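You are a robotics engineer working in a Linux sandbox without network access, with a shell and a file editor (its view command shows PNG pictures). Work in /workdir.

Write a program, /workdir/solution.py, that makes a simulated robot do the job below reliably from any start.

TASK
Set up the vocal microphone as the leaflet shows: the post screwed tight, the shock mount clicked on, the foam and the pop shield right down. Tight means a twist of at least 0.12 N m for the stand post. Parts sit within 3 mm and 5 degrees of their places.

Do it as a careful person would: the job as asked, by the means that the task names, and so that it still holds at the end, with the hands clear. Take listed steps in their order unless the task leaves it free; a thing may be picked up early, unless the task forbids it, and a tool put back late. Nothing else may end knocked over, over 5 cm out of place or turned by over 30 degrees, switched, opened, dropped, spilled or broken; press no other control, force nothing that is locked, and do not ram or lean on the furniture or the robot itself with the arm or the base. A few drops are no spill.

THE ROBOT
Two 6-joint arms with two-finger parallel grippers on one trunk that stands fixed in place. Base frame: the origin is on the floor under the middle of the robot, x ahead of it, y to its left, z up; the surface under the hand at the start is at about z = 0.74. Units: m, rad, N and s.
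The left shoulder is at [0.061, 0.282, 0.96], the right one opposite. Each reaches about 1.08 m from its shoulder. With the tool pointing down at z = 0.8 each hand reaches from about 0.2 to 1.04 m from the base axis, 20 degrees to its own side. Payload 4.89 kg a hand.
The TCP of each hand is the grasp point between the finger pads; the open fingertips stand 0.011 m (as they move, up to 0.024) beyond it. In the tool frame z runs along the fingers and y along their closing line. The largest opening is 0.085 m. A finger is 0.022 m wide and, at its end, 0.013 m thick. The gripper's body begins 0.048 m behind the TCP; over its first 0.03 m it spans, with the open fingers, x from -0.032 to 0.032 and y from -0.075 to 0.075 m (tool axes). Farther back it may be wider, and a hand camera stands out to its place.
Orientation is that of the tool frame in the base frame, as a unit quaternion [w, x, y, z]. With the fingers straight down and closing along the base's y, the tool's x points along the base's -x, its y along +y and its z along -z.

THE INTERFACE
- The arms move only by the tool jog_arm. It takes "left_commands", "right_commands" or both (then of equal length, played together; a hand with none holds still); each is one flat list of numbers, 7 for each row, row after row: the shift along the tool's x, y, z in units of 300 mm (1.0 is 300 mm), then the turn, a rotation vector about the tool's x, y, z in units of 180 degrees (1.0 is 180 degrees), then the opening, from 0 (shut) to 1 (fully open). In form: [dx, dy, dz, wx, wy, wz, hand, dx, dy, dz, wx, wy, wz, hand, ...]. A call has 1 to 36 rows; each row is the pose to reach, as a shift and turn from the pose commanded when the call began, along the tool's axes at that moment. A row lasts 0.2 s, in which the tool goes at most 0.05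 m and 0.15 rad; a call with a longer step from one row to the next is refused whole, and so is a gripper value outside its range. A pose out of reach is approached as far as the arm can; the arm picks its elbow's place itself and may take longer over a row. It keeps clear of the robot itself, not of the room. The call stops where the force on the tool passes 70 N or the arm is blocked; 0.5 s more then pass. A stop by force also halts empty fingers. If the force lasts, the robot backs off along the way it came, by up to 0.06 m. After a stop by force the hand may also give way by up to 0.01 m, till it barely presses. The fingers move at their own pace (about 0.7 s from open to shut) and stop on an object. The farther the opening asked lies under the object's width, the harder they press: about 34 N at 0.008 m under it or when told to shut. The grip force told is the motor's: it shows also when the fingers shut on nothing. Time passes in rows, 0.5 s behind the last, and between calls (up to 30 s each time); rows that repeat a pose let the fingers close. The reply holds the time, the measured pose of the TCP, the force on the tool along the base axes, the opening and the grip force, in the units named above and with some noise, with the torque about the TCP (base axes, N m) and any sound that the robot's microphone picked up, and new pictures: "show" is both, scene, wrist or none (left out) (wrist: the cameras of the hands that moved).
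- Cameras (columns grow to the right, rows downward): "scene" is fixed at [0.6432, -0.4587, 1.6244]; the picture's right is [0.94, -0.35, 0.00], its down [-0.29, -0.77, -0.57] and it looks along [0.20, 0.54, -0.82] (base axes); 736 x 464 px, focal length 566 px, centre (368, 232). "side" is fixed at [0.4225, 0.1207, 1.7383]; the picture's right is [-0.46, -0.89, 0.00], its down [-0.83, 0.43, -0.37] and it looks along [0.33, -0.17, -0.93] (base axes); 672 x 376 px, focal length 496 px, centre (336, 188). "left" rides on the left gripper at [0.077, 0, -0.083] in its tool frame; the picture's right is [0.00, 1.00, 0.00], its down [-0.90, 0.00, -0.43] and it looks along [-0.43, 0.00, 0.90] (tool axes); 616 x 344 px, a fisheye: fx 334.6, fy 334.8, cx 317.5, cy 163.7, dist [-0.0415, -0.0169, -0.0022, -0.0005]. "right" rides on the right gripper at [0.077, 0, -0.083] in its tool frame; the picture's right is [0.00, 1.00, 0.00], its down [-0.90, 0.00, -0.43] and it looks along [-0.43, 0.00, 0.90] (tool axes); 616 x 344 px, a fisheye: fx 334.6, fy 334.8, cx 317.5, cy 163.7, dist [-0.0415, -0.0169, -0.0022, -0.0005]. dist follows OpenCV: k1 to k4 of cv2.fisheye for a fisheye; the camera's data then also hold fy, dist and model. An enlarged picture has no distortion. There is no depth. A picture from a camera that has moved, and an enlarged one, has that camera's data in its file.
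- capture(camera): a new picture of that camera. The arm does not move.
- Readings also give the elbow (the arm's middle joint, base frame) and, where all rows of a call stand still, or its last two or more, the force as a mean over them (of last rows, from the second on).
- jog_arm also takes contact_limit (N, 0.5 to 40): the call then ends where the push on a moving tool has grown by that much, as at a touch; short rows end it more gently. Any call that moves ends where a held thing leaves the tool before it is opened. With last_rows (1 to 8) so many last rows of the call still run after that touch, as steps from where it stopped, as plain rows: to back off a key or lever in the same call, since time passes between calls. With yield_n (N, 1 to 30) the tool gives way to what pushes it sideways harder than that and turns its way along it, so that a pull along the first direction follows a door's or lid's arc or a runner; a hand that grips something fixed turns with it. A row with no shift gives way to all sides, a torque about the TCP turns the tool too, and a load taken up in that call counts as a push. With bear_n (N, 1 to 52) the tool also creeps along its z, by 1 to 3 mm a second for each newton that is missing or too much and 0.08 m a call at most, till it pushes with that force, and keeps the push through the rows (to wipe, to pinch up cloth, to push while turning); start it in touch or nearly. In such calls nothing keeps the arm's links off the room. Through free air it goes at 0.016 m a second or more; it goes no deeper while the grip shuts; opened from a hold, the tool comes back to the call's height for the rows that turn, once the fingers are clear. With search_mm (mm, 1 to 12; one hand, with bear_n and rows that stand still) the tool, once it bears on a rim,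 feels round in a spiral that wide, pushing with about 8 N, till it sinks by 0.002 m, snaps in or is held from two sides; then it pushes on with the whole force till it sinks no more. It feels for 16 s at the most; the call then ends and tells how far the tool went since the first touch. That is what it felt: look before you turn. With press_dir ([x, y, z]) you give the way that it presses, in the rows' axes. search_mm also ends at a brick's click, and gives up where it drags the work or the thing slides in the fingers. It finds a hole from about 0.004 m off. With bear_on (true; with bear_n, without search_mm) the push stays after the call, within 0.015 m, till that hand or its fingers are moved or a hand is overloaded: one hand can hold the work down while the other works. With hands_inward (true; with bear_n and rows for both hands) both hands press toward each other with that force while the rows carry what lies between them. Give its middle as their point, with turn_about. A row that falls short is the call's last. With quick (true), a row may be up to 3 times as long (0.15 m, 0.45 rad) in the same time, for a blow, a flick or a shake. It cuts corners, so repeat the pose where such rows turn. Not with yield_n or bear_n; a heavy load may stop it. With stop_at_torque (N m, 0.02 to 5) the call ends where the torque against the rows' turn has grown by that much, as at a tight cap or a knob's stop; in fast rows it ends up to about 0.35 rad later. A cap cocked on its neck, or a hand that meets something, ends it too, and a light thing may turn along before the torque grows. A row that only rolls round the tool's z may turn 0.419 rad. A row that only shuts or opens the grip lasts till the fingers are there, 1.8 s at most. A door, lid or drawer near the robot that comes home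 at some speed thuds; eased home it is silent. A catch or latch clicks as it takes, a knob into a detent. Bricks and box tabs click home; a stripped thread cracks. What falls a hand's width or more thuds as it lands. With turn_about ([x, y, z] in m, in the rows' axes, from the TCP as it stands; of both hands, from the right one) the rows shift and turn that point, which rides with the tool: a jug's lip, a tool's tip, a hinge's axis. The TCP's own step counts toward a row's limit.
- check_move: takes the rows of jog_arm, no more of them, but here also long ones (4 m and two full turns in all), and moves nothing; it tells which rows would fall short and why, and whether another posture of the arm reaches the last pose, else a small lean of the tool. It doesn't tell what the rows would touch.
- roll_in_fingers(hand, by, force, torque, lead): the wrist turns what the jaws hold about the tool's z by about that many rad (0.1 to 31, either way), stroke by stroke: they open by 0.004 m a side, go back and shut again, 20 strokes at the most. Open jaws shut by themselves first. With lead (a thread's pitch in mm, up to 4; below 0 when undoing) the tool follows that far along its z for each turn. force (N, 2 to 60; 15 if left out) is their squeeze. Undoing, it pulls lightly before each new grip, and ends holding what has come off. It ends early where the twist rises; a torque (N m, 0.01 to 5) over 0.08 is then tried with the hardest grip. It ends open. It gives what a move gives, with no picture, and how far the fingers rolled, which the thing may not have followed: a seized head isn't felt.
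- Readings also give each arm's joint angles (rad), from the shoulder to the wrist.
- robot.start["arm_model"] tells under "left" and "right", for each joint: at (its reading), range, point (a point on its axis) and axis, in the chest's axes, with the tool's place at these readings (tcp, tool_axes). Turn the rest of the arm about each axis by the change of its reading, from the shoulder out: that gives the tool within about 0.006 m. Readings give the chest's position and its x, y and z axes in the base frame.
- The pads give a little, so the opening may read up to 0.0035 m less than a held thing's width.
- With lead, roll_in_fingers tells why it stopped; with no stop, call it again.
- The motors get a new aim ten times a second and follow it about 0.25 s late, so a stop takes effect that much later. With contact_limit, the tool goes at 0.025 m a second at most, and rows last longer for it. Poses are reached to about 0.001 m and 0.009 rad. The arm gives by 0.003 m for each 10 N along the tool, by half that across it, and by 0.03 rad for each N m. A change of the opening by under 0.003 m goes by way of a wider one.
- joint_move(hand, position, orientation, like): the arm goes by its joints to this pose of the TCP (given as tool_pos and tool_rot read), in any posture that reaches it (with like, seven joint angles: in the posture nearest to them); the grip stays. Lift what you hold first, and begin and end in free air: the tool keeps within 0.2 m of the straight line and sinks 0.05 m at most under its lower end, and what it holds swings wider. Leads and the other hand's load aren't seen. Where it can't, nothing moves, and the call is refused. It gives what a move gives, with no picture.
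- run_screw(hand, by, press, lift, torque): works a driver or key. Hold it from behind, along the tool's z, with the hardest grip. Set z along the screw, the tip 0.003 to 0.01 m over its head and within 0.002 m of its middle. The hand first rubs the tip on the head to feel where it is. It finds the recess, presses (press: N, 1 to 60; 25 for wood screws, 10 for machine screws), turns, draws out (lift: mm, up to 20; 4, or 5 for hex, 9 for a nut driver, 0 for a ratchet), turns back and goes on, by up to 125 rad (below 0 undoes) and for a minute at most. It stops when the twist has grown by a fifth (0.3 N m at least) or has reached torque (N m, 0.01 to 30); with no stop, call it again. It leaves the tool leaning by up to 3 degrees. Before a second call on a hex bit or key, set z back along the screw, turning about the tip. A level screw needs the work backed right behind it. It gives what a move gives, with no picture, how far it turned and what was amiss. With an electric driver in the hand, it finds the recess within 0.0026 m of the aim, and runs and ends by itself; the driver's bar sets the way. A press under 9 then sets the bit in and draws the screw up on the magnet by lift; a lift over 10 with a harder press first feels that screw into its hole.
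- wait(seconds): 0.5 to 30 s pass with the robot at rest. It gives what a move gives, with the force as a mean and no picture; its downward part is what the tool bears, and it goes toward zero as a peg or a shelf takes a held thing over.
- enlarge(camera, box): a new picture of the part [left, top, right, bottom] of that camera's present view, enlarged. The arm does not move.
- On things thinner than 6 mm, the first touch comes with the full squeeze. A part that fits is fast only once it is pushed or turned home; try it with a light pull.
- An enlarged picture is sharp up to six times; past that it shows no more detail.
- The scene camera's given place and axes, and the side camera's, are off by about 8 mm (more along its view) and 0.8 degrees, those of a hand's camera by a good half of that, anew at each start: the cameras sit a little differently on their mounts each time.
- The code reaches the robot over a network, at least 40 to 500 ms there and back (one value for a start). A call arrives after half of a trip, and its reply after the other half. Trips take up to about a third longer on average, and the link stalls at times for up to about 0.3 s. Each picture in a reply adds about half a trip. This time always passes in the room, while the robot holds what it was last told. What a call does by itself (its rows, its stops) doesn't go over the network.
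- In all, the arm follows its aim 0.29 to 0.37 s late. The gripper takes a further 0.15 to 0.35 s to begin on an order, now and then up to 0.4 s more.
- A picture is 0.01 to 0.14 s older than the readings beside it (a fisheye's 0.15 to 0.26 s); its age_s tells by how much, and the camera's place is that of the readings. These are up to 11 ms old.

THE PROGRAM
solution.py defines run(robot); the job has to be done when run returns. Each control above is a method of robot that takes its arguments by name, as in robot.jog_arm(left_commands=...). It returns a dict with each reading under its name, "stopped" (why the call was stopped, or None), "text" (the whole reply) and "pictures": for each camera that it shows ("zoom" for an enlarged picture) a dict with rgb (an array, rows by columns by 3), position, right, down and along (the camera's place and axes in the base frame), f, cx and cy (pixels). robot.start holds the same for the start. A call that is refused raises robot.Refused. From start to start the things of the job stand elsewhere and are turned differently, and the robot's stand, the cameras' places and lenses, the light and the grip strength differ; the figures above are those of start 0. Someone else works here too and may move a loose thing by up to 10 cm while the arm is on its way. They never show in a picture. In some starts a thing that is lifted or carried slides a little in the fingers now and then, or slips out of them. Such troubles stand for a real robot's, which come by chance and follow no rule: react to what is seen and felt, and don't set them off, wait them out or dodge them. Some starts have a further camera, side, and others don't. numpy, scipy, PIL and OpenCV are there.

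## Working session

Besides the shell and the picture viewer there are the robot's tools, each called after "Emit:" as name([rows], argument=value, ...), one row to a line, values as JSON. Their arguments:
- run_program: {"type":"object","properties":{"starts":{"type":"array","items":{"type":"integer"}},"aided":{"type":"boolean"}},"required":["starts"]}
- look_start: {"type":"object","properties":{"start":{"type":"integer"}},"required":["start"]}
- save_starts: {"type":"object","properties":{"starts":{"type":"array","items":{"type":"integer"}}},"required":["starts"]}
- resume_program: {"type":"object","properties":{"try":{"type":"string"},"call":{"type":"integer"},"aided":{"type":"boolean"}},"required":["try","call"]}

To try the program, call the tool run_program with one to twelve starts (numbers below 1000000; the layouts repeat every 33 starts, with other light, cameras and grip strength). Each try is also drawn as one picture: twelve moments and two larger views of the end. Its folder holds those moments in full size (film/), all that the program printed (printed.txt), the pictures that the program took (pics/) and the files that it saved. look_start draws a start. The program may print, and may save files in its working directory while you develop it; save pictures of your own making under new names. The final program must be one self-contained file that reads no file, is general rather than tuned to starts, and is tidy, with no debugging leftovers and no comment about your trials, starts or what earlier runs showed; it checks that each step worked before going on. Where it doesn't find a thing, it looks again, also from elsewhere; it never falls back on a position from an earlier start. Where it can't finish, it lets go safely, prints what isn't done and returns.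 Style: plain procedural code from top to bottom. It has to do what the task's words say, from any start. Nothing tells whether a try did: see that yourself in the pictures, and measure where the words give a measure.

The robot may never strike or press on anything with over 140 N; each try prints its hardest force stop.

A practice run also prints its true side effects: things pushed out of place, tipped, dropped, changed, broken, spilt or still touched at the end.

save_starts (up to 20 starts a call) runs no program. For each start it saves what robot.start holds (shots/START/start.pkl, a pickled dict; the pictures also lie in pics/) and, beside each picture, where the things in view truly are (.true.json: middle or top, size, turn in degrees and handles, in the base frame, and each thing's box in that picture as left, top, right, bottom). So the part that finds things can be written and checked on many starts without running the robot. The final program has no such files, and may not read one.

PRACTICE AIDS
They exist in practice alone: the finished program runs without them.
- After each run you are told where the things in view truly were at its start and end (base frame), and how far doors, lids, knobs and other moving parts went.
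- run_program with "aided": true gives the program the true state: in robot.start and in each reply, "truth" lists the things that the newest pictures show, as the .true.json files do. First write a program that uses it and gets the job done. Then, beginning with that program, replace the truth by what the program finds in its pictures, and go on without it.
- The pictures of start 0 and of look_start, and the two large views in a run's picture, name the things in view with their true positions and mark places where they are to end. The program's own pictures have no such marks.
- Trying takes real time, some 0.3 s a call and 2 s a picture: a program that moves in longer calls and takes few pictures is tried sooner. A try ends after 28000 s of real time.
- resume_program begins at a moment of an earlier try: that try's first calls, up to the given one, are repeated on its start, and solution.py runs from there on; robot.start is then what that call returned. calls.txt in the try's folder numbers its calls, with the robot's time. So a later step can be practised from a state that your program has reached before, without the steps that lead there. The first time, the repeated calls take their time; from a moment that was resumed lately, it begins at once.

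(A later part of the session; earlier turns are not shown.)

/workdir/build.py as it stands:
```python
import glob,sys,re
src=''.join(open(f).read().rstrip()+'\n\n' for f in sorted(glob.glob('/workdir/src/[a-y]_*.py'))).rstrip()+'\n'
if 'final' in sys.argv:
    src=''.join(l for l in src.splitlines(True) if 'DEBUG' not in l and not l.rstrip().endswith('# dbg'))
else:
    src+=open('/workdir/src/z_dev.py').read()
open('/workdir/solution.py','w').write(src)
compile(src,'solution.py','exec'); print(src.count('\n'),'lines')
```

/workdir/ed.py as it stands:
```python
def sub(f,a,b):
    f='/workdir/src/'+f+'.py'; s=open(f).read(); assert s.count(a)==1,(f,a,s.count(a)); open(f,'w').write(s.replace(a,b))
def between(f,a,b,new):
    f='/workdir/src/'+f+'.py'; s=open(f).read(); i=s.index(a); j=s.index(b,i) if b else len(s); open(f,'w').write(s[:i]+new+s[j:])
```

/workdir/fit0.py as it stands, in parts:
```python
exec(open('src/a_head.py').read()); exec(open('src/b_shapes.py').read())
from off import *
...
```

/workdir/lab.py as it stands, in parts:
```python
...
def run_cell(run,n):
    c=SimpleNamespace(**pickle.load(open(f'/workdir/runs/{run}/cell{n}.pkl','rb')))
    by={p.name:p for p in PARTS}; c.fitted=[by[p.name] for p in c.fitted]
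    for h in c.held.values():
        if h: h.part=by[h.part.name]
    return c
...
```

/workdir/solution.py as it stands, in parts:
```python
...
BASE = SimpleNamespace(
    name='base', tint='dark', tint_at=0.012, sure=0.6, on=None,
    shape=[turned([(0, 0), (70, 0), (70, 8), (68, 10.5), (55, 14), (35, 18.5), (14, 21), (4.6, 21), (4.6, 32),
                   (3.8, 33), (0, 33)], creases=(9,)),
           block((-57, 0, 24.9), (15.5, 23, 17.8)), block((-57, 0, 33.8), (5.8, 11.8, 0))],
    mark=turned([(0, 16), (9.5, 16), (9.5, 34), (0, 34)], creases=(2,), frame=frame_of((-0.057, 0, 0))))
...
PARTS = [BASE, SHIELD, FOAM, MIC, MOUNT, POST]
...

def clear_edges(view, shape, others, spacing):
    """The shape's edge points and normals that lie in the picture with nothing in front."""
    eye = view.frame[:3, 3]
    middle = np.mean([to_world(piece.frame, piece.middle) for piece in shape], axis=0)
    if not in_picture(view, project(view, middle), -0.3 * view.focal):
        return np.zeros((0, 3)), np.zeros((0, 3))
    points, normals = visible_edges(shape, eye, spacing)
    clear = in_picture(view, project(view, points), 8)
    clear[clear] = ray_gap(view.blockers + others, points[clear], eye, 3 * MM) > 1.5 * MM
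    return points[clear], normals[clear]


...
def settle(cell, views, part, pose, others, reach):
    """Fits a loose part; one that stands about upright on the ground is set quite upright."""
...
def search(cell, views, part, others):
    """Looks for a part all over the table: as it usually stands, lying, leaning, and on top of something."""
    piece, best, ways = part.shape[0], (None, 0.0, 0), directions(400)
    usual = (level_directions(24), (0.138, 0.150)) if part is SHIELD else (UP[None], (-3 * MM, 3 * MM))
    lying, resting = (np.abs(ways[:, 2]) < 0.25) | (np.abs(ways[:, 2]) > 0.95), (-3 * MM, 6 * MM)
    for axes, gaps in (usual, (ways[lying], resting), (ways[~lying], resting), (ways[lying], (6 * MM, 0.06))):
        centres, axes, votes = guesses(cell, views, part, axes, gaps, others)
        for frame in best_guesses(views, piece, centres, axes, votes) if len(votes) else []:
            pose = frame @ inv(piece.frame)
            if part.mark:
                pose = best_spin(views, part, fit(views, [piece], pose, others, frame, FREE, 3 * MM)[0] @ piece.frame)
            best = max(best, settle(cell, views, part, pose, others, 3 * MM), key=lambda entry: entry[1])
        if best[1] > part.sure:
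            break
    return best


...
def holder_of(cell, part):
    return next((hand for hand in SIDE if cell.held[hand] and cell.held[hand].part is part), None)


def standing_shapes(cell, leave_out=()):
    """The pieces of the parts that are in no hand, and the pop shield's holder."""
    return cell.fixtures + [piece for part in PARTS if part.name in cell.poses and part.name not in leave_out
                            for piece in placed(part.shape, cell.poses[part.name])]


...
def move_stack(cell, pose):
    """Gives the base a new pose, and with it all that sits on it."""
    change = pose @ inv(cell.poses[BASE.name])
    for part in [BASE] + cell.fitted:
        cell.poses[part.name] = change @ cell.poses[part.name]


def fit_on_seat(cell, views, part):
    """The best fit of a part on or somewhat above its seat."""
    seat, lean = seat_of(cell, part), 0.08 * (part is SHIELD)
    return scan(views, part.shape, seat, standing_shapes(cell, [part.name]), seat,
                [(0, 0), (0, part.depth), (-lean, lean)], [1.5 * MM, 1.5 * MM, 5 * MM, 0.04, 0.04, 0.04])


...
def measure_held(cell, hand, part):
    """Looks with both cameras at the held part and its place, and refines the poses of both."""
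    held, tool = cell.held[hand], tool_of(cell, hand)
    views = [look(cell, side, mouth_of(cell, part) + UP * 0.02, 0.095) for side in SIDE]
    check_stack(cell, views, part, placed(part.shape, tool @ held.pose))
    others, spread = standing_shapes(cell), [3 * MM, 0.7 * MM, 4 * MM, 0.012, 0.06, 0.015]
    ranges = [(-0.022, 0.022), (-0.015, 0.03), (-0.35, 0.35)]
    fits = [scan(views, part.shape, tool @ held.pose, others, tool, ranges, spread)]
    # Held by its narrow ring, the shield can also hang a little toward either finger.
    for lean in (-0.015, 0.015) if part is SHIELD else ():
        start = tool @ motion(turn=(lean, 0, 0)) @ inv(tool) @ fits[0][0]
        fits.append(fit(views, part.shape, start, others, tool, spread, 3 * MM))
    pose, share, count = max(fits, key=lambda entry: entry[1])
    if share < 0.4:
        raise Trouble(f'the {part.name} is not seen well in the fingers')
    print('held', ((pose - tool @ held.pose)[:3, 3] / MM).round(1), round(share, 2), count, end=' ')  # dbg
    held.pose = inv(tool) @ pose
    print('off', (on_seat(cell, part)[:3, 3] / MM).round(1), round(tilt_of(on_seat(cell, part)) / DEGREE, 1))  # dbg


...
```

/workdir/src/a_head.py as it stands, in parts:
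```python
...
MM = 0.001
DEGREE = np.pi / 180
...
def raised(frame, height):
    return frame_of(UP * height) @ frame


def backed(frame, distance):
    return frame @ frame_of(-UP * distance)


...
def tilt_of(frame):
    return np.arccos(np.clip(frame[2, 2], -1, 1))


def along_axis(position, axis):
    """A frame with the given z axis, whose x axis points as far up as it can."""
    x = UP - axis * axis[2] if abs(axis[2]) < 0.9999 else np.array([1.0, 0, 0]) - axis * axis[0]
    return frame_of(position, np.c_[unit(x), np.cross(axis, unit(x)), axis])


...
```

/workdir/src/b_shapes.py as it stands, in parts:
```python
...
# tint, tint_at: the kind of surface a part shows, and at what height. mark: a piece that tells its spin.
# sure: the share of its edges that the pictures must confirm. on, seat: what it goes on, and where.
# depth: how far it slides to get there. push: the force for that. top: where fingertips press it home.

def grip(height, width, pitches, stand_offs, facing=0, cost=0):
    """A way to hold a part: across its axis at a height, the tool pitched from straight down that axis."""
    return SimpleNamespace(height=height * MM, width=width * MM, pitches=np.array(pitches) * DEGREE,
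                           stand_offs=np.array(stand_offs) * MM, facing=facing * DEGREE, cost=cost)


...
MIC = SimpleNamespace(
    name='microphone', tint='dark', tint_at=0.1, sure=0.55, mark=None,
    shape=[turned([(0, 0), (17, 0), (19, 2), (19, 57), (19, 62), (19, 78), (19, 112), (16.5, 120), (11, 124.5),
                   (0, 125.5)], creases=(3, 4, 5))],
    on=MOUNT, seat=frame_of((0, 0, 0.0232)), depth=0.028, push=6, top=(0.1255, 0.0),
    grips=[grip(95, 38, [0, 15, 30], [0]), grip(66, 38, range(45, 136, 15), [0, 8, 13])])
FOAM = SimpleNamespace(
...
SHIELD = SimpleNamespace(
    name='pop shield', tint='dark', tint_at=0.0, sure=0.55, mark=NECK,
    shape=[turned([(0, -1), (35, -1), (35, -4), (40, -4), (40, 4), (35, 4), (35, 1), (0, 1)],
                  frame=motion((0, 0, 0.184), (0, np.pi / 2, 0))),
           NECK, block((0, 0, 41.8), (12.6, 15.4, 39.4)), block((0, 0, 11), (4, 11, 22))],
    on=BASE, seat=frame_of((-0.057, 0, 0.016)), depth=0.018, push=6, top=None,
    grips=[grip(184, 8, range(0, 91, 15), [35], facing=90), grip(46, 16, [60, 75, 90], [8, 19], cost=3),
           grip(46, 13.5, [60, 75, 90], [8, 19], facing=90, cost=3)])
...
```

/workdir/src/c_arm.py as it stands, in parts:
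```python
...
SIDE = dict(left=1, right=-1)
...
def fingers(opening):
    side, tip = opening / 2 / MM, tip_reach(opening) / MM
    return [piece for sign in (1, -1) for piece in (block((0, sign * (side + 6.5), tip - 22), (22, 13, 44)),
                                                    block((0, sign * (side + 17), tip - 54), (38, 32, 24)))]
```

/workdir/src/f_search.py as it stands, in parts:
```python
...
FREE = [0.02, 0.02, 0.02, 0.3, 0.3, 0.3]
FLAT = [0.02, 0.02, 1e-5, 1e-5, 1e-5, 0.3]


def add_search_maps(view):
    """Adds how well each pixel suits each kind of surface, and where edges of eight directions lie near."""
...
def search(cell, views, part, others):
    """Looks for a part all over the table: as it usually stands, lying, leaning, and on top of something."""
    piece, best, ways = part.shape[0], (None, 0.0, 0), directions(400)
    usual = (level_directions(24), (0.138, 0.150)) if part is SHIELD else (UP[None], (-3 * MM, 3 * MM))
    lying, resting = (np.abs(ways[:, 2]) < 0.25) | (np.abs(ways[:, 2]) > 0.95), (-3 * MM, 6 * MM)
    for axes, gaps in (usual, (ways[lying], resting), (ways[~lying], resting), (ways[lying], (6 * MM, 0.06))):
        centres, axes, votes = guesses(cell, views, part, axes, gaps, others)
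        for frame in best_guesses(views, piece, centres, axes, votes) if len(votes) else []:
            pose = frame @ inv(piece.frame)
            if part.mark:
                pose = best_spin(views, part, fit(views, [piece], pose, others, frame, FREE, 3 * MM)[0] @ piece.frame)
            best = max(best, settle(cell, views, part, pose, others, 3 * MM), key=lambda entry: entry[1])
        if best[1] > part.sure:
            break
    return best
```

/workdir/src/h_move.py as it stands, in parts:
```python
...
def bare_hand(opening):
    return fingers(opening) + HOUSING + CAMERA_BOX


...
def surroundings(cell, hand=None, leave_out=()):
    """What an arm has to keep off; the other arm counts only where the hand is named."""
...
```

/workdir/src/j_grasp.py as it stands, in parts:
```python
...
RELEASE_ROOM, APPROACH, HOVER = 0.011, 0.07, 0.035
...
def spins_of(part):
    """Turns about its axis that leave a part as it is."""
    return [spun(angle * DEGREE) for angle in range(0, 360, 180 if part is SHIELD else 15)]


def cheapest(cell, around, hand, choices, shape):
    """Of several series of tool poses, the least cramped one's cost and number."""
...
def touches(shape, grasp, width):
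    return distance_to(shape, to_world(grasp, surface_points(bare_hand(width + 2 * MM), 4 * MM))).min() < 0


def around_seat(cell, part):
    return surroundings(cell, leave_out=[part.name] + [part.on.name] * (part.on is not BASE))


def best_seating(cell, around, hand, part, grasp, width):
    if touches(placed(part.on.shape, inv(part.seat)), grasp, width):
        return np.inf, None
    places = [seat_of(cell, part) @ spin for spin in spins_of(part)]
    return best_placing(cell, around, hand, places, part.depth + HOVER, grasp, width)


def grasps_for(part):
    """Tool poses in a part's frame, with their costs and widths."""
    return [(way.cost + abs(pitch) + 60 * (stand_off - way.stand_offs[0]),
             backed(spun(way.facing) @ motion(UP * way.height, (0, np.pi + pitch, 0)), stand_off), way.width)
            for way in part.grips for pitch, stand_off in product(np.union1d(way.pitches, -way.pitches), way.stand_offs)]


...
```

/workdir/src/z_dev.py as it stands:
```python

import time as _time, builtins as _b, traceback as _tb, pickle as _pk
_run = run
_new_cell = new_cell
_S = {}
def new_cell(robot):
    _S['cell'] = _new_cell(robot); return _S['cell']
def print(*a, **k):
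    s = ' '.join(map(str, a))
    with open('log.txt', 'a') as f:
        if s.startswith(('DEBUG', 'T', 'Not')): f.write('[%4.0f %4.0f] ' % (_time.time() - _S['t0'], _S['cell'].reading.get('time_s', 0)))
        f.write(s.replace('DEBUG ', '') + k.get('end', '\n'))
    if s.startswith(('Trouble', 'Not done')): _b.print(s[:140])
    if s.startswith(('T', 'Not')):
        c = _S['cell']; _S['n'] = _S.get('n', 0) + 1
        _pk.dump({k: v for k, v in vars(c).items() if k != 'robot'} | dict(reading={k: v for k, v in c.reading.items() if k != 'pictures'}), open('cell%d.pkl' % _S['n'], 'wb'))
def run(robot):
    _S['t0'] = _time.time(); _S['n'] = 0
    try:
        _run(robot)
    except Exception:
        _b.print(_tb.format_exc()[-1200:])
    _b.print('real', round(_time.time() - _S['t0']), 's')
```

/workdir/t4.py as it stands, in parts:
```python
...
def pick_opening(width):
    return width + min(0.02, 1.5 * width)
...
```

```bash
cd /workdir && cat lab.py rep.py mk_test.py faults.py && cat t2.py | head -50 && ls runs/030_start142 runs/030_start147 && cat runs/030_start142/log.txt | tail -40 && tail -30 runs/030_start147/log.txt
```

```text
import glob,json,time,sys,pickle
for f in sorted(glob.glob('/workdir/src/[a-y]_*.py')): exec(compile(open(f).read(),f,'exec'))
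from PIL import Image
np.set_printoptions(precision=3,suppress=True,linewidth=170)
def bare_cell():
    return SimpleNamespace(offset={h:np.zeros(3) for h in SIDE},mounting={h:np.eye(4) for h in SIDE},poses={},board=None)
def load(f,hand,opening=0.085):
    p=json.load(open(f[:-4]+'.json')); p['rgb']=np.array(Image.open(f).convert('RGB'))
    a=np.radians(25.5); told=frame_of(p['position'],np.c_[p['right'],p['down'],p['along']])
    camf=frame_of(CAMERA_AT,np.array([[0,1,0],[-np.cos(a),0,-np.sin(a)],[-np.sin(a),0,np.cos(a)]]).T)
    v=make_view(p,hand,placed(fingers(opening)+HOUSING,told@inv(camf))); v.file=f
    return v
def survey_views(run,k=0):
    fs=sorted(glob.glob(f'/workdir/runs/{run}/pics/*zoom.png'))[k:24:2]
    return [load(f,'right' if i<6 else 'left') for i,f in enumerate(fs)]
def draw(v,shape,size=300,others=[],pad=0.6,gam=0.7):
    P,N=clear_edges(v,shape,others,0.002)
    if len(P)<3: return np.zeros((size,size,3),np.uint8)
    uv=project(v,P); m=(uv.min(0)+uv.max(0))/2; h=np.ptp(uv,axis=0).max()*pad; s=size/2/h
    im=cv2.warpAffine((255*(v.rgb/255)**gam).astype(np.uint8),np.array([[s,0,size/2-s*m[0]],[0,s,size/2-s*m[1]]]),(size,size),flags=cv2.INTER_CUBIC)
    e,w=edge_offsets(v,P,N,0.0012); sl=0.0005+0.5*norm(P[0]-v.frame[:3,3])/v.focal
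    for p,ok in zip((uv-m)*s+size/2,(abs(e)<sl)&(w>0.5)): cv2.circle(im,tuple(np.round(p*16).astype(int).tolist()),12,(0,255,0) if ok else (255,0,255),-1,cv2.LINE_AA,4)
    return im
def sheet(ims,cols,out='/workdir/v/a.png'):
    ims=ims+[ims[0]*0]*(-len(ims)%cols); Image.fromarray(np.vstack([np.hstack(ims[i:i+cols]) for i in range(0,len(ims),cols)])).save(out)
FULL=dict(base='round stand base',post='stand post',mount='shock mount',mic='vocal microphone',foam='foam windscreen',shield='pop shield')
MID=dict(base=17,post=38,mount=26,mic=62.5,foam=34,shield=112)
def truth(s):
    T={}
    for f in glob.glob(f'/workdir/shots/{s%33}/pics/*.true.json'):
        for t in json.load(open(f))['things']: T[t['name']]=t
    return T
PN=dict(zip(['base','shield','foam','mic','mount','post'],PARTS)); SHAPES={k:p.shape for k,p in PN.items()}
def topview(pts,val,lo,hi,scale=700,r=1):
    im=np.full((int(0.85*scale),int(1.3*scale),3),255,np.uint8); o=np.argsort(val)
    col=cv2.applyColorMap(np.uint8(np.clip((val-lo)/(hi-lo),0,1)*255)[:,None],cv2.COLORMAP_TURBO)[:,0,::-1]
    for x in np.arange(0.4,1.25,0.1): cv2.line(im,(0,int((1.22-x)*scale)),(9999,int((1.22-x)*scale)),(225,225,225)); cv2.putText(im,'%.1f'%x,(0,int((1.22-x)*scale)),0,0.4,(0,0,0))
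    for y in np.arange(-0.6,0.65,0.1): cv2.line(im,(int((0.65-y)*scale),0),(int((0.65-y)*scale),9999),(225,225,225)); cv2.putText(im,'%.1f'%y,(int((0.65-y)*scale),12),0,0.4,(0,0,0))
    for p,k in zip(pts[o],col[o]): cv2.circle(im,(int((0.65-p[1])*scale),int((1.22-p[0])*scale)),r,k.tolist(),-1)
    return im
def run_cell(run,n):
    c=SimpleNamespace(**pickle.load(open(f'/workdir/runs/{run}/cell{n}.pkl','rb')))
    by={p.name:p for p in PARTS}; c.fitted=[by[p.name] for p in c.fitted]
    for h in c.held.values():
        if h: h.part=by[h.part.name]
    return c
def run_view(run,k,c,hand=None,opening=0.085):
    f=f'/workdir/runs/{run}/pics/{k:03d}_zoom.png'; p=json.load(open(f[:-4]+'.json'))
    v=load(f,hand or p.get('camera') or p.get('of'),opening); correct(c,v); return v
def first_survey(run,c):
    fs=sorted(glob.glob(f'/workdir/runs/{run}/pics/*zoom.png'))[:12]
    V=[load(f,'right' if i<6 else 'left') for i,f in enumerate(fs)]
    for v in V: correct(c,v)
    return V
import sys,re,glob
for d in sorted(glob.glob(f'/workdir/runs/{sys.argv[1]}_*')):
    L=open(d+'/log.txt').read().splitlines(); print('==',d.split('/')[-1])
    g=[re.sub(r'.*grasp (.*) (left|right) cost (\S+) pitch (\S+)',lambda m:f'{m[1].split()[-1][:4]}:{m[2][0]}{m[4]}/{m[3]}',l) for l in L if ' grasp ' in l]
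    print(' grasps',' '.join(g))
    print(' pushed',' '.join(re.sub(r'.*pushed (again )?\[(.*?)\].*',lambda m:('+' if m[1] else '')+m[2].split()[-1],l) for l in L if 'pushed' in l),
          '| twist',' '.join(l.split()[-1] for l in L if 'stroke' in l and l.split()[-1]!='0'), '| turn',' '.join(re.search(r'stroke (\S+)',l)[1] for l in L if 'stroke' in l and l.split()[-1]!='0'))
    print(' inspect',' '.join(re.sub(r'.*inspect (.*) \[(.*?)\] (\S+) (\S+)',lambda m:f'{m[1].split()[-1][:4]}:{m[2].split()[-1]}/{m[3]}/{m[4]}',l) for l in L if 'inspect' in l))
    for l in L:
        if 'Trouble' in l or 'Not done' in l: print(' ',l[-150:])
        m=re.search(r'held \[(.*?)\] (\S+)',l)
        if m and (max(abs(float(x)) for x in m[1].split())>3.5 or float(m[2])<0.6): print('  ',l[:11],l[l.index('held'):])
# usage: mk_test.py RUN CELL BODYFILE  -> solution.py that resumes from that cell
import sys,os,pickle,re
run,n,body=sys.argv[1:4]
os.system('python /workdir/build.py')
t=pickle.load(open(f'/workdir/runs/{run}/cell{n}.pkl','rb'))['reading']['time_s']
calls=[(int(l.split()[0]),float(l.split()[1])) for l in open(f'/workdir/runs/{run}/calls.txt') if re.match(r'\d',l)]
k=max(i for i,s in calls if s<=t+0.05)
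L=[l for l in open(f'/workdir/runs/{run}/calls.txt') if re.match(r'\d',l)]
while k<len(L) and 'enlarge' in L[k]: k+=1
print('time',t,'resume at call',k)
open('/workdir/solution.py','a').write(f'''
def _run(robot):
    cell = SimpleNamespace(**_pk.load(open('/workdir/runs/{run}/cell{n}.pkl', 'rb')))
    by = {{p.name: p for p in PARTS}}; cell.fitted = [by[p.name] for p in cell.fitted]; cell.robot = robot
    for h in cell.held.values():
        if h: h.part = by[h.part.name]
    _S['cell'] = cell
    test(cell)
'''+open(body).read())

import os as _os
_start = int(_os.getcwd().split('start')[-1]); _frng = np.random.default_rng(_start)
_todo = {p.name: _frng.uniform(0.0, 0.8) for p in STEPS if p.name in _DROP.get(_start, _DROP.get('all', ()))}
_travel = travel
def travel(cell, hand, goal, path=None):
    held = cell.held[hand]
    if held and held.part.name in _todo:
        path = path or plan_path(cell, hand, goal)
        if path:
            k = int(_todo.pop(held.part.name) * len(path))
            if k: follow(cell, hand, path[:k])
            print('DEBUG DROP', held.part.name, tool_of(cell, hand)[:3, 3].round(3)); _S['dropped'] = held.part.name
            cell.robot.jog_arm(**{hand + '_commands': ([0] * 6 + [min(1, (held.width + 0.025) / 0.085)]) * 2})
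            path = path[k:k + 2]; goal = path[-1]
    _travel(cell, hand, goal, path)
_NAMES = {'stand post': 'post', 'shock mount': 'shock mount', 'vocal microphone': 'microphone', 'foam windscreen': 'foam', 'pop shield': 'pop shield', 'round stand base': 'base'}
class _Proxy:
    def __init__(self, robot): self.robot = robot; self.last = {}
    def __getattr__(self, n): return getattr(self.robot, n)
    def enlarge(self, **k):
        r = self.robot.enlarge(**k); T = r.get('truth') or []
        for t in (T.get('things', []) if isinstance(T, dict) else T):
            n = _NAMES.get(t['name'])
            if n:
                v = (np.array(t['centre']), t['yaw'], t['tilt']); o = self.last.get(n)
                if o is None or norm(o[0] - v[0]) > 0.03 and not holder_of(_S['cell'], {p.name: p for p in PARTS}[n]) or n == 'post' and o[1] != v[1]:
                    self.last[n] = v; print('DEBUG   TRUE', n, t['centre'], t['yaw'], t['tilt'])
        return r
_new_cell2 = new_cell
def new_cell(robot): return _new_cell2(_Proxy(robot))
import re,glob,collections
import numpy as np
D=collections.defaultdict(list)
for f in glob.glob('runs/02[5-9]*/log.txt')+glob.glob('runs/030*/log.txt'):
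    for l in open(f):
        m=re.search(r'found (.*) \(array.*, (\d+)\) (\S+) (\d+)',l)
        if m: D[m[1]].append((float(m[3]),int(m[4]),f.split('/')[1]))
for k,v in D.items():
    seen={}
    for s,n,r in sorted(v): seen.setdefault((r,s>0.56),(s,n,r[4:]))
    print(k,len(v),'max low',max([s for s,_,_ in v if s<0.56],default=None),sorted(x for x in seen.values() if x[0]>0.56)[:5])
runs/030_start142:
calls.txt
cell1.pkl
cell10.pkl
cell11.pkl
cell12.pkl
cell13.pkl
cell14.pkl
cell15.pkl
cell16.pkl
cell2.pkl
cell3.pkl
cell4.pkl
cell5.pkl
cell6.pkl
cell7.pkl
cell8.pkl
cell9.pkl
film
film.png
log.txt
pics
printed.txt
solution.py

runs/030_start147:
calls.txt
cell1.pkl
cell10.pkl
cell11.pkl
cell12.pkl
cell13.pkl
cell2.pkl
cell3.pkl
cell4.pkl
cell5.pkl
cell6.pkl
cell7.pkl
cell8.pkl
cell9.pkl
film
film.png
log.txt
pics
printed.txt
solution.py
   reach [-0.   0.2 -0.4] [ 2.  1. -3.]
[ 676  641]  stack [ 0.4  0.  -0. ] 0.91 435 held [2.1 0.3 0.5] 0.91 132 off [-1.6 -2.2 91.1] 0.2
   reach [-0.2  0.2 -0.7] [-0.  2.  1.]
[ 685  646]  stack [-0.2 -0.  -0. ] 0.9 416 held [-0.3 -0.  -0.3] 0.93 130 off [ 0.7 -0.1 59. ] 0.2
   reach [-0.5  0.3 -0.9] [-1. -1.  1.]
[ 694  657] pushed [ 0.4  0.8 -0.4] [-0.1, 0.2, 6.1] 0 None
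[ 702  666]   TRUE foam [0.672, 0.02, 0.962] 49.0 0
[ 705  666]  stack [ 0.2  0.2 -0. ] 0.89 324 inspect foam [ 0.5  0.4 -0. ] 0.5 0.97
[ 706  666] The foam is on.
[ 711  666] grasp pop shield left cost 4.46 pitch 15
[ 718  679] close pop shield [ 0.8  0.1 -0.1] 0.95 205
   reach [ 0.5 -0.2 -0.2] [ 3.  3. -1.]
[ 725  690] DROP pop shield [0.823 0.052 1.027]
[ 727  693] Trouble: the pop shield has slipped out of the fingers
[ 738  709]   TRUE pop shield [0.76, 0.201, 0.746] -69.0 91
[ 789  765] found base (array([0.6719, 0.02  , 0.752 ]), 0) 0.71 2523
[ 808  765] found pop shield (array([0.7997, 0.0958, 0.7475]), 91) 0.81 2748
[ 809  765] Trouble: no hand can get at the pop shield
[ 874  846] found base (array([0.6721, 0.0202, 0.752 ]), 0) 0.72 2517
[ 879  846] found pop shield (array([0.7997, 0.0959, 0.7475]), 91) 0.82 2751
[ 881  846] Trouble: no hand can get at the pop shield
[ 938  912] found base (array([0.6721, 0.0203, 0.752 ]), 0) 0.74 2527
[ 945  912] found pop shield (array([0.7998, 0.096 , 0.7473]), 91) 0.82 2762
[ 948  912] Trouble: no hand can get at the pop shield
[1015  980] found base (array([0.6721, 0.0202, 0.752 ]), 0) 0.72 2515
[1025  980] found pop shield (array([0.7998, 0.0961, 0.7475]), 91) 0.82 2750
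[1027  980] Trouble: no hand can get at the pop shield
[1098 1050] found base (array([0.672 , 0.0201, 0.752 ]), 0) 0.7 2513
[1102 1050] found pop shield (array([0.7996, 0.0959, 0.7476]), 91) 0.79 2752
[1103 1050] Trouble: no hand can get at the pop shield
[1163 1117] found base (array([0.672 , 0.0199, 0.752 ]), 0) 0.71 2521
[1169 1117] found pop shield (array([0.7997, 0.0958, 0.7476]), 91) 0.8 2766
[1170 1117] Trouble: no hand can get at the pop shield
[1235 1186] found base (array([0.672 , 0.0201, 0.752 ]), 0) 0.73 2517
[1245 1186] found pop shield (array([0.7997, 0.0959, 0.7474]), 91) 0.82 2761
[1247 1186] Trouble: no hand can get at the pop shield
[1316 1253] found base (array([0.6721, 0.0202, 0.752 ]), 0) 0.71 2511
[1320 1253] found pop shield (array([0.7997, 0.096 , 0.7475]), 91) 0.82 2753
[1321 1253] Trouble: no hand can get at the pop shield
[1321 1253] Not done: pop shield
[ 898  803] found pop shield (array([0.8504, 0.2494, 0.7518]), 2) 0.89 1909
[ 899  803] found foam (array([0.9473, 0.0354, 0.752 ]), 0) 0.94 1021
[ 902  803] found microphone (array([0.8637, 0.0204, 0.7708]), 90) 0.85 1822
[ 915  803] Trouble: no hand can get at the microphone
[ 981  882] found base (array([0.7675, 0.1257, 0.752 ]), 0) 0.8 2583
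[ 982  882] found pop shield (array([0.8505, 0.2493, 0.7518]), 2) 0.89 1910
[ 983  882] found foam (array([0.9474, 0.0354, 0.752 ]), 0) 0.94 1011
[ 989  882] found microphone (array([0.8639, 0.0204, 0.7707]), 90) 0.85 1854
[1006  882] Trouble: no hand can get at the microphone
[1084  967] found base (array([0.7675, 0.1258, 0.752 ]), 0) 0.79 2588
[1085  967] found pop shield (array([0.8504, 0.2492, 0.7518]), 2) 0.88 1907
[1088  967] found foam (array([0.9474, 0.0354, 0.752 ]), 0) 0.94 1012
[1094  967] found microphone (array([0.8638, 0.0203, 0.7707]), 90) 0.85 1848
[1108  967] Trouble: no hand can get at the microphone
[1178 1048] found base (array([0.7674, 0.1257, 0.752 ]), 0) 0.78 2586
[1179 1048] found pop shield (array([0.8505, 0.2491, 0.7518]), 2) 0.88 1896
[1180 1048] found foam (array([0.9473, 0.0354, 0.752 ]), 0) 0.94 1010
[1183 1048] found microphone (array([0.8638, 0.0204, 0.7707]), 90) 0.85 1857
[1194 1048] Trouble: no hand can get at the microphone
[1263 1132] found base (array([0.7676, 0.1258, 0.752 ]), 0) 0.79 2582
[1264 1132] found pop shield (array([0.8502, 0.2492, 0.7517]), 2) 0.89 1922
[1265 1132] found foam (array([0.9474, 0.0355, 0.752 ]), 0) 0.94 1009
[1268 1132] found microphone (array([0.8638, 0.0204, 0.7707]), 90) 0.85 1840
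[1282 1132] Trouble: no hand can get at the microphone
[1362 1211] found base (array([0.7675, 0.1258, 0.752 ]), 0) 0.79 2577
[1363 1211] found pop shield (array([0.8505, 0.2496, 0.7519]), 2) 0.89 1903
[1363 1211] found foam (array([0.9473, 0.0354, 0.752 ]), 0) 0.94 1003
[1365 1211] found microphone (array([0.8637, 0.0203, 0.7708]), 90) 0.85 1853
[1372 1211] Trouble: no hand can get at the microphone
[1372 1211] Not done: microphone, foam, pop shield
```

```bash
cd /workdir && python build.py final && cat > t5.py <<'E'
from lab import *
c=run_cell('030_start142',9)
print(c.poses['pop shield'].round(3)); print(c.poses['base'].round(3))
part=SHIELD
part.grips=[grip(184, 8, range(0, 91, 15), [35], facing=90), grip(46, 16, range(30,151,15), [8, 15, 21], cost=3),
           grip(46, 13.5, range(30,151,15), [8, 15, 21], facing=90, cost=3), grip(110,6,range(30,151,15),[10,15,21],cost=3),grip(110,6,range(30,151,15),[10,15,21],facing=90,cost=3)]
pose=c.poses[part.name]; here, there = surroundings(c, leave_out=[part.name]), around_seat(c, part)
for cost,grasp,width in grasps_for(part):
    if touches(part.shape,grasp,width): continue
    for hand in SIDE:
        choices = [(tool, backed(tool, APPROACH / 2), backed(tool, APPROACH), raised(tool, 0.06)) for tool in (pose @ spin @ grasp for spin in spins_of(part))]
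        p,n=cheapest(c, here, hand, choices, bare_hand(pick_opening(width)) + fingers(width))
        if n is not None: print(hand,width,(grasp[:3,3]/MM).round(),round(180-tilt_of(grasp)/DEGREE),round(cost,1),round(p,1),round(best_seating(c,there,hand,part,grasp,width)[0],1))
E
python t5.py
```

```text
1557 lines
[[ 0.003  0.935 -0.354  0.8  ]
 [ 0.022  0.354  0.935  0.096]
 [ 1.    -0.011 -0.019  0.748]
 [ 0.     0.     0.     1.   ]]
[[-0.959 -0.284  0.     0.672]
 [ 0.284 -0.959 -0.     0.02 ]
 [ 0.     0.     1.     0.752]
 [ 0.     0.     0.     1.   ]]
left 0.016 [-21.   0.  46.] 90 5.4 1.4 inf
left 0.016 [21.  0. 46.] 90 5.4 1.3 inf
left 0.006 [-21.   0. 110.] 90 5.2 1.5 inf
left 0.006 [ 21.   0. 110.] 90 5.2 1.4 inf
```

```bash
cd /workdir && cat > t6.py <<'E'
from lab import *
c=run_cell('030_start147',6)
part=MIC
print({k:v[:3,3].round(3) for k,v in c.poses.items()}); print(c.poses['microphone'].round(3))
part.grips=[grip(95, 38, [0, 15, 30], [0]), grip(66, 38, range(45, 136, 15), [0, 8, 13]), grip(100, 38, range(45, 136, 15), [0, 8, 13],cost=2), grip(35, 38, range(45, 136, 15), [0, 8, 13],cost=2)]
pose=c.poses[part.name]; pose=along_axis(pose[:3, 3], pose[:3, 2]); here, there = surroundings(c, leave_out=[part.name]), around_seat(c, part)
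for cost,grasp,width in grasps_for(part):
    if touches(part.shape,grasp,width): continue
    for hand in SIDE:
      for room in (0.02,0.01):
        choices = [(tool, backed(tool, APPROACH / 2), backed(tool, APPROACH), raised(tool, 0.06)) for tool in (pose @ spin @ grasp for spin in spins_of(part))]
        p,n=cheapest(c, here, hand, choices, bare_hand(width+room) + fingers(width))
        if n is not None: print(hand,room,(grasp[:3,3]/MM).round(),round(180-tilt_of(grasp)/DEGREE),round(cost,1),round(p,1),round(best_seating(c,there,hand,part,grasp,width)[0],1))
E
python t6.py | head -70
```

```text
{'base': array([0.768, 0.126, 0.752]), 'pop shield': array([0.851, 0.249, 0.752]), 'foam': array([0.947, 0.035, 0.752]), 'post': array([0.767, 0.126, 0.773]), 'shock mount': array([0.767, 0.126, 0.833]), 'microphone': array([0.864, 0.02 , 0.771])}
[[-0.    -0.654  0.756  0.864]
 [ 0.    -0.756 -0.654  0.02 ]
 [ 1.     0.     0.001  0.771]
 [ 0.     0.     0.     1.   ]]
right 0.02 [-13.   0. 100.] 90 4.4 6.7 0.9
right 0.01 [-13.   0. 100.] 90 4.4 6.7 0.9
right 0.02 [ 13.   0. 100.] 90 4.4 6.8 inf
right 0.01 [ 13.   0. 100.] 90 4.4 6.8 inf
```

```bash
cd /workdir && python - <<'E'
from ed import *
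sub('b_shapes',"""grips=[grip(95, 38, [0, 15, 30], [0]), grip(66, 38, range(45, 136, 15), [0, 8, 13])])""",
"""grips=[grip(95, 38, [0, 15, 30], [0]), grip(66, 38, range(45, 136, 15), [0, 8, 13]),
           grip(98, 38, range(45, 136, 15), [0, 8, 13], cost=2)])""")
sub('b_shapes',"grip(46, 16, [60, 75, 90], [8, 19], cost=3),","grip(46, 16, [60, 75, 90], [8, 21], cost=3),")
s=open('src/b_shapes.py').read()
import re
s=re.sub(r" sure=0\.\d+,","",s)
s=s.replace("# sure: the share of its edges that the pictures must confirm. on, seat: what it goes on, and where.\n# depth: how far it slides to get there. push: the force for that. top: where fingertips press it home.",
"# on, seat: what it goes on, and where. depth: how far it slides to get there. push: the force for that.\n# top: the height at which fingertips press it home, and their opening.")
open('src/b_shapes.py','w').write(s)
sub('f_search',"FLAT = [0.02, 0.02, 1e-5, 1e-5, 1e-5, 0.3]\n","FLAT = [0.02, 0.02, 1e-5, 1e-5, 1e-5, 0.3]\n# The share of a part's edges that the pictures must confirm to end the search, and to count as found.\nSURE_SHARE, LEAST_SHARE = 0.62, 0.56\n")
sub('f_search',"if best[1] > part.sure:","if best[1] > SURE_SHARE:")
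E
grep -n "sure" src/*.py; sed -n '/^def find_parts/,/^def look_around/p' src/i_look.py
```

```text
src/h_move.py:64:    """Plays tool poses as rows, and makes sure that the hand still holds what it held."""
src/i_look.py:82:        if share < part.sure and part.name in cell.poses:
src/i_look.py:84:        if share < part.sure:
src/i_look.py:87:        if share < 0.85 * part.sure or count < 100:
src/k_mate.py:43:def measure_held(cell, hand, part):
src/k_mate.py:78:        measure_held(cell, hand, part)
src/k_mate.py:117:            measure_held(cell, hand, part)
def find_parts(cell, views, current):
    """Finds the base and the loose parts anew. The current part may have come to sit on its place."""
    fitted = [part.name for part in cell.fitted]
    loose = [part for part in PARTS if part.name not in fitted and not holder_of(cell, part)]
    for number, part in enumerate(loose):
        others = standing_shapes(cell, [later.name for later in loose[number:]] + fitted * (part is BASE))
        pose, share, count = None, 0, 0
        if part is current and part.on.name in cell.poses:
            pose, share, count = fit_on_seat(cell, views, part)
        if share < part.sure and part.name in cell.poses:
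            pose, share, count = settle(cell, views, part, cell.poses[part.name], others, 4 * MM)
        if share < part.sure:
            pose, share, count = search(cell, views, part, others)
        print('DEBUG found', part.name, None if pose is None else (pose[:3, 3].round(4), round(tilt_of(pose) / DEGREE)), round(share, 2), count)
        if share < 0.85 * part.sure or count < 100:
            cell.missing.add(part.name)
            continue
        cell.missing.discard(part.name)
        if part is BASE and cell.fitted:
            move_stack(cell, pose)
        cell.poses[part.name] = pose


def look_around(cell, current):
```

```bash
cd /workdir && grep -h "found" runs/02[5-9]*/log.txt runs/030*/log.txt | sed -E 's/.*found (.*) \(array.*, ([0-9]+)\) ([0-9.]+) ([0-9]+)/\1 \3 tilt\2/' | awk '{s=$(NF-1); if (s<0.72) print}' | sort | uniq -c | sort -k2 | head -80
```

```text
      3 base 0.65 tilt0
      7 base 0.66 tilt0
      2 base 0.67 tilt0
      8 base 0.68 tilt0
      5 base 0.69 tilt0
     10 base 0.7 tilt0
     14 base 0.71 tilt0
      1 pop shield 0.34 tilt89
      1 pop shield 0.35 tilt83
      1 pop shield 0.36 tilt88
      1 pop shield 0.36 tilt94
      1 pop shield 0.37 tilt87
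      1 pop shield 0.37 tilt93
      3 pop shield 0.37 tilt94
      1 pop shield 0.38 tilt87
      2 pop shield 0.39 tilt83
      1 pop shield 0.39 tilt92
      1 pop shield 0.4 tilt87
      1 pop shield 0.4 tilt89
      2 pop shield 0.41 tilt69
      4 pop shield 0.41 tilt92
      1 pop shield 0.42 tilt68
      1 pop shield 0.42 tilt92
      1 pop shield 0.43 tilt64
      2 pop shield 0.43 tilt92
      1 pop shield 0.44 tilt96
      1 pop shield 0.45 tilt87
      1 pop shield 0.46 tilt87
      1 pop shield 0.46 tilt90
      1 pop shield 0.46 tilt94
      1 pop shield 0.46 tilt95
      2 pop shield 0.47 tilt89
      1 pop shield 0.47 tilt90
      2 pop shield 0.47 tilt92
      1 pop shield 0.47 tilt95
      1 pop shield 0.49 tilt97
      1 pop shield 0.54 tilt92
      1 post 0.36 tilt82
      1 post 0.37 tilt66
      1 post 0.39 tilt58
      1 post 0.39 tilt59
      1 post 0.39 tilt62
      1 post 0.4 tilt59
      1 post 0.4 tilt60
      1 post 0.4 tilt65
      1 post 0.4 tilt88
      2 post 0.41 tilt58
      2 post 0.41 tilt59
      1 post 0.41 tilt80
      1 post 0.42 tilt57
      1 post 0.43 tilt58
      1 post 0.45 tilt85
      1 post 0.45 tilt87
      2 post 0.45 tilt92
      1 post 0.45 tilt93
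      1 post 0.46 tilt87
      2 post 0.68 tilt0
      2 post 0.71 tilt0
      1 shock mount 0.69 tilt60
      1 shock mount 0.7 tilt0
      1 shock mount 0.71 tilt0
```

```bash
cd /workdir && python - <<'E'
from ed import *
sub('f_search',"SURE_SHARE, LEAST_SHARE = 0.62, 0.56","SURE_SHARE, LEAST_SHARE = 0.6, 0.5")
between('i_look',"def find_parts","def look_around",'''def locate(cell, views, part, others, current):
    """A part's pose, or None. It is sought on its seat if its step is under way, where it last was, and all over."""
    found = (None, 0.0, 0)
    if part is current and part.on.name in cell.poses:
        found = fit_on_seat(cell, views, part)
    if found[1] < SURE_SHARE and part.name in cell.poses:
        found = max(found, settle(cell, views, part, cell.poses[part.name], others, 4 * MM), key=share_of)
    if found[1] < SURE_SHARE:
        found = max(found, search(cell, views, part, others), key=share_of)
    pose, share, count = found
    print('DEBUG found', part.name, None if pose is None else (pose[:3, 3].round(4), round(tilt_of(pose) / DEGREE)), round(share, 2), count)
    return pose if share > LEAST_SHARE and count > 100 else None


def find_parts(cell, views, current):
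    """Finds the base and the loose parts anew."""
    fitted = [part.name for part in cell.fitted]
    loose = [part for part in PARTS if part.name not in fitted and not holder_of(cell, part)]
    cell.missing = set()
    for number, part in enumerate(loose):
        others = standing_shapes(cell, [later.name for later in loose[number:]] + fitted * (part is BASE))
        pose = locate(cell, views, part, others, current)
        if pose is None:
            cell.missing.add(part.name)
        elif part is BASE and cell.fitted:
            move_stack(cell, pose)
        else:
            cell.poses[part.name] = pose


''')
sub('e_fit',"def clear_edges(","""def share_of(fitting):
    return fitting[1]


def clear_edges(""")
sub('f_search',"best = max(best, settle(cell, views, part, pose, others, 3 * MM), key=lambda entry: entry[1])","best = max(best, settle(cell, views, part, pose, others, 3 * MM), key=share_of)")
sub('k_mate',"max(fits, key=lambda entry: entry[1])","max(fits, key=share_of)")
E
python build.py; python - <<'E'
import re
s=open('/workdir/solution.py').read()
print([ (i+1,len(l)) for i,l in enumerate(s.splitlines()) if len(l)>120 and 'DEBUG' not in l and '# dbg' not in l])
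E
python -m pyflakes --version; python -m pylint --version
```

```text
1609 lines
[(655, 121), (740, 127), (751, 123), (895, 123), (905, 123), (913, 124), (916, 123), (1073, 131), (1078, 122), (1083, 141), (1111, 127), (1148, 121), (1264, 126), (1280, 123), (1416, 125), (1460, 143), (1602, 176)]
python3.13: No module named pyflakes
python3.13: No module named pylint
```

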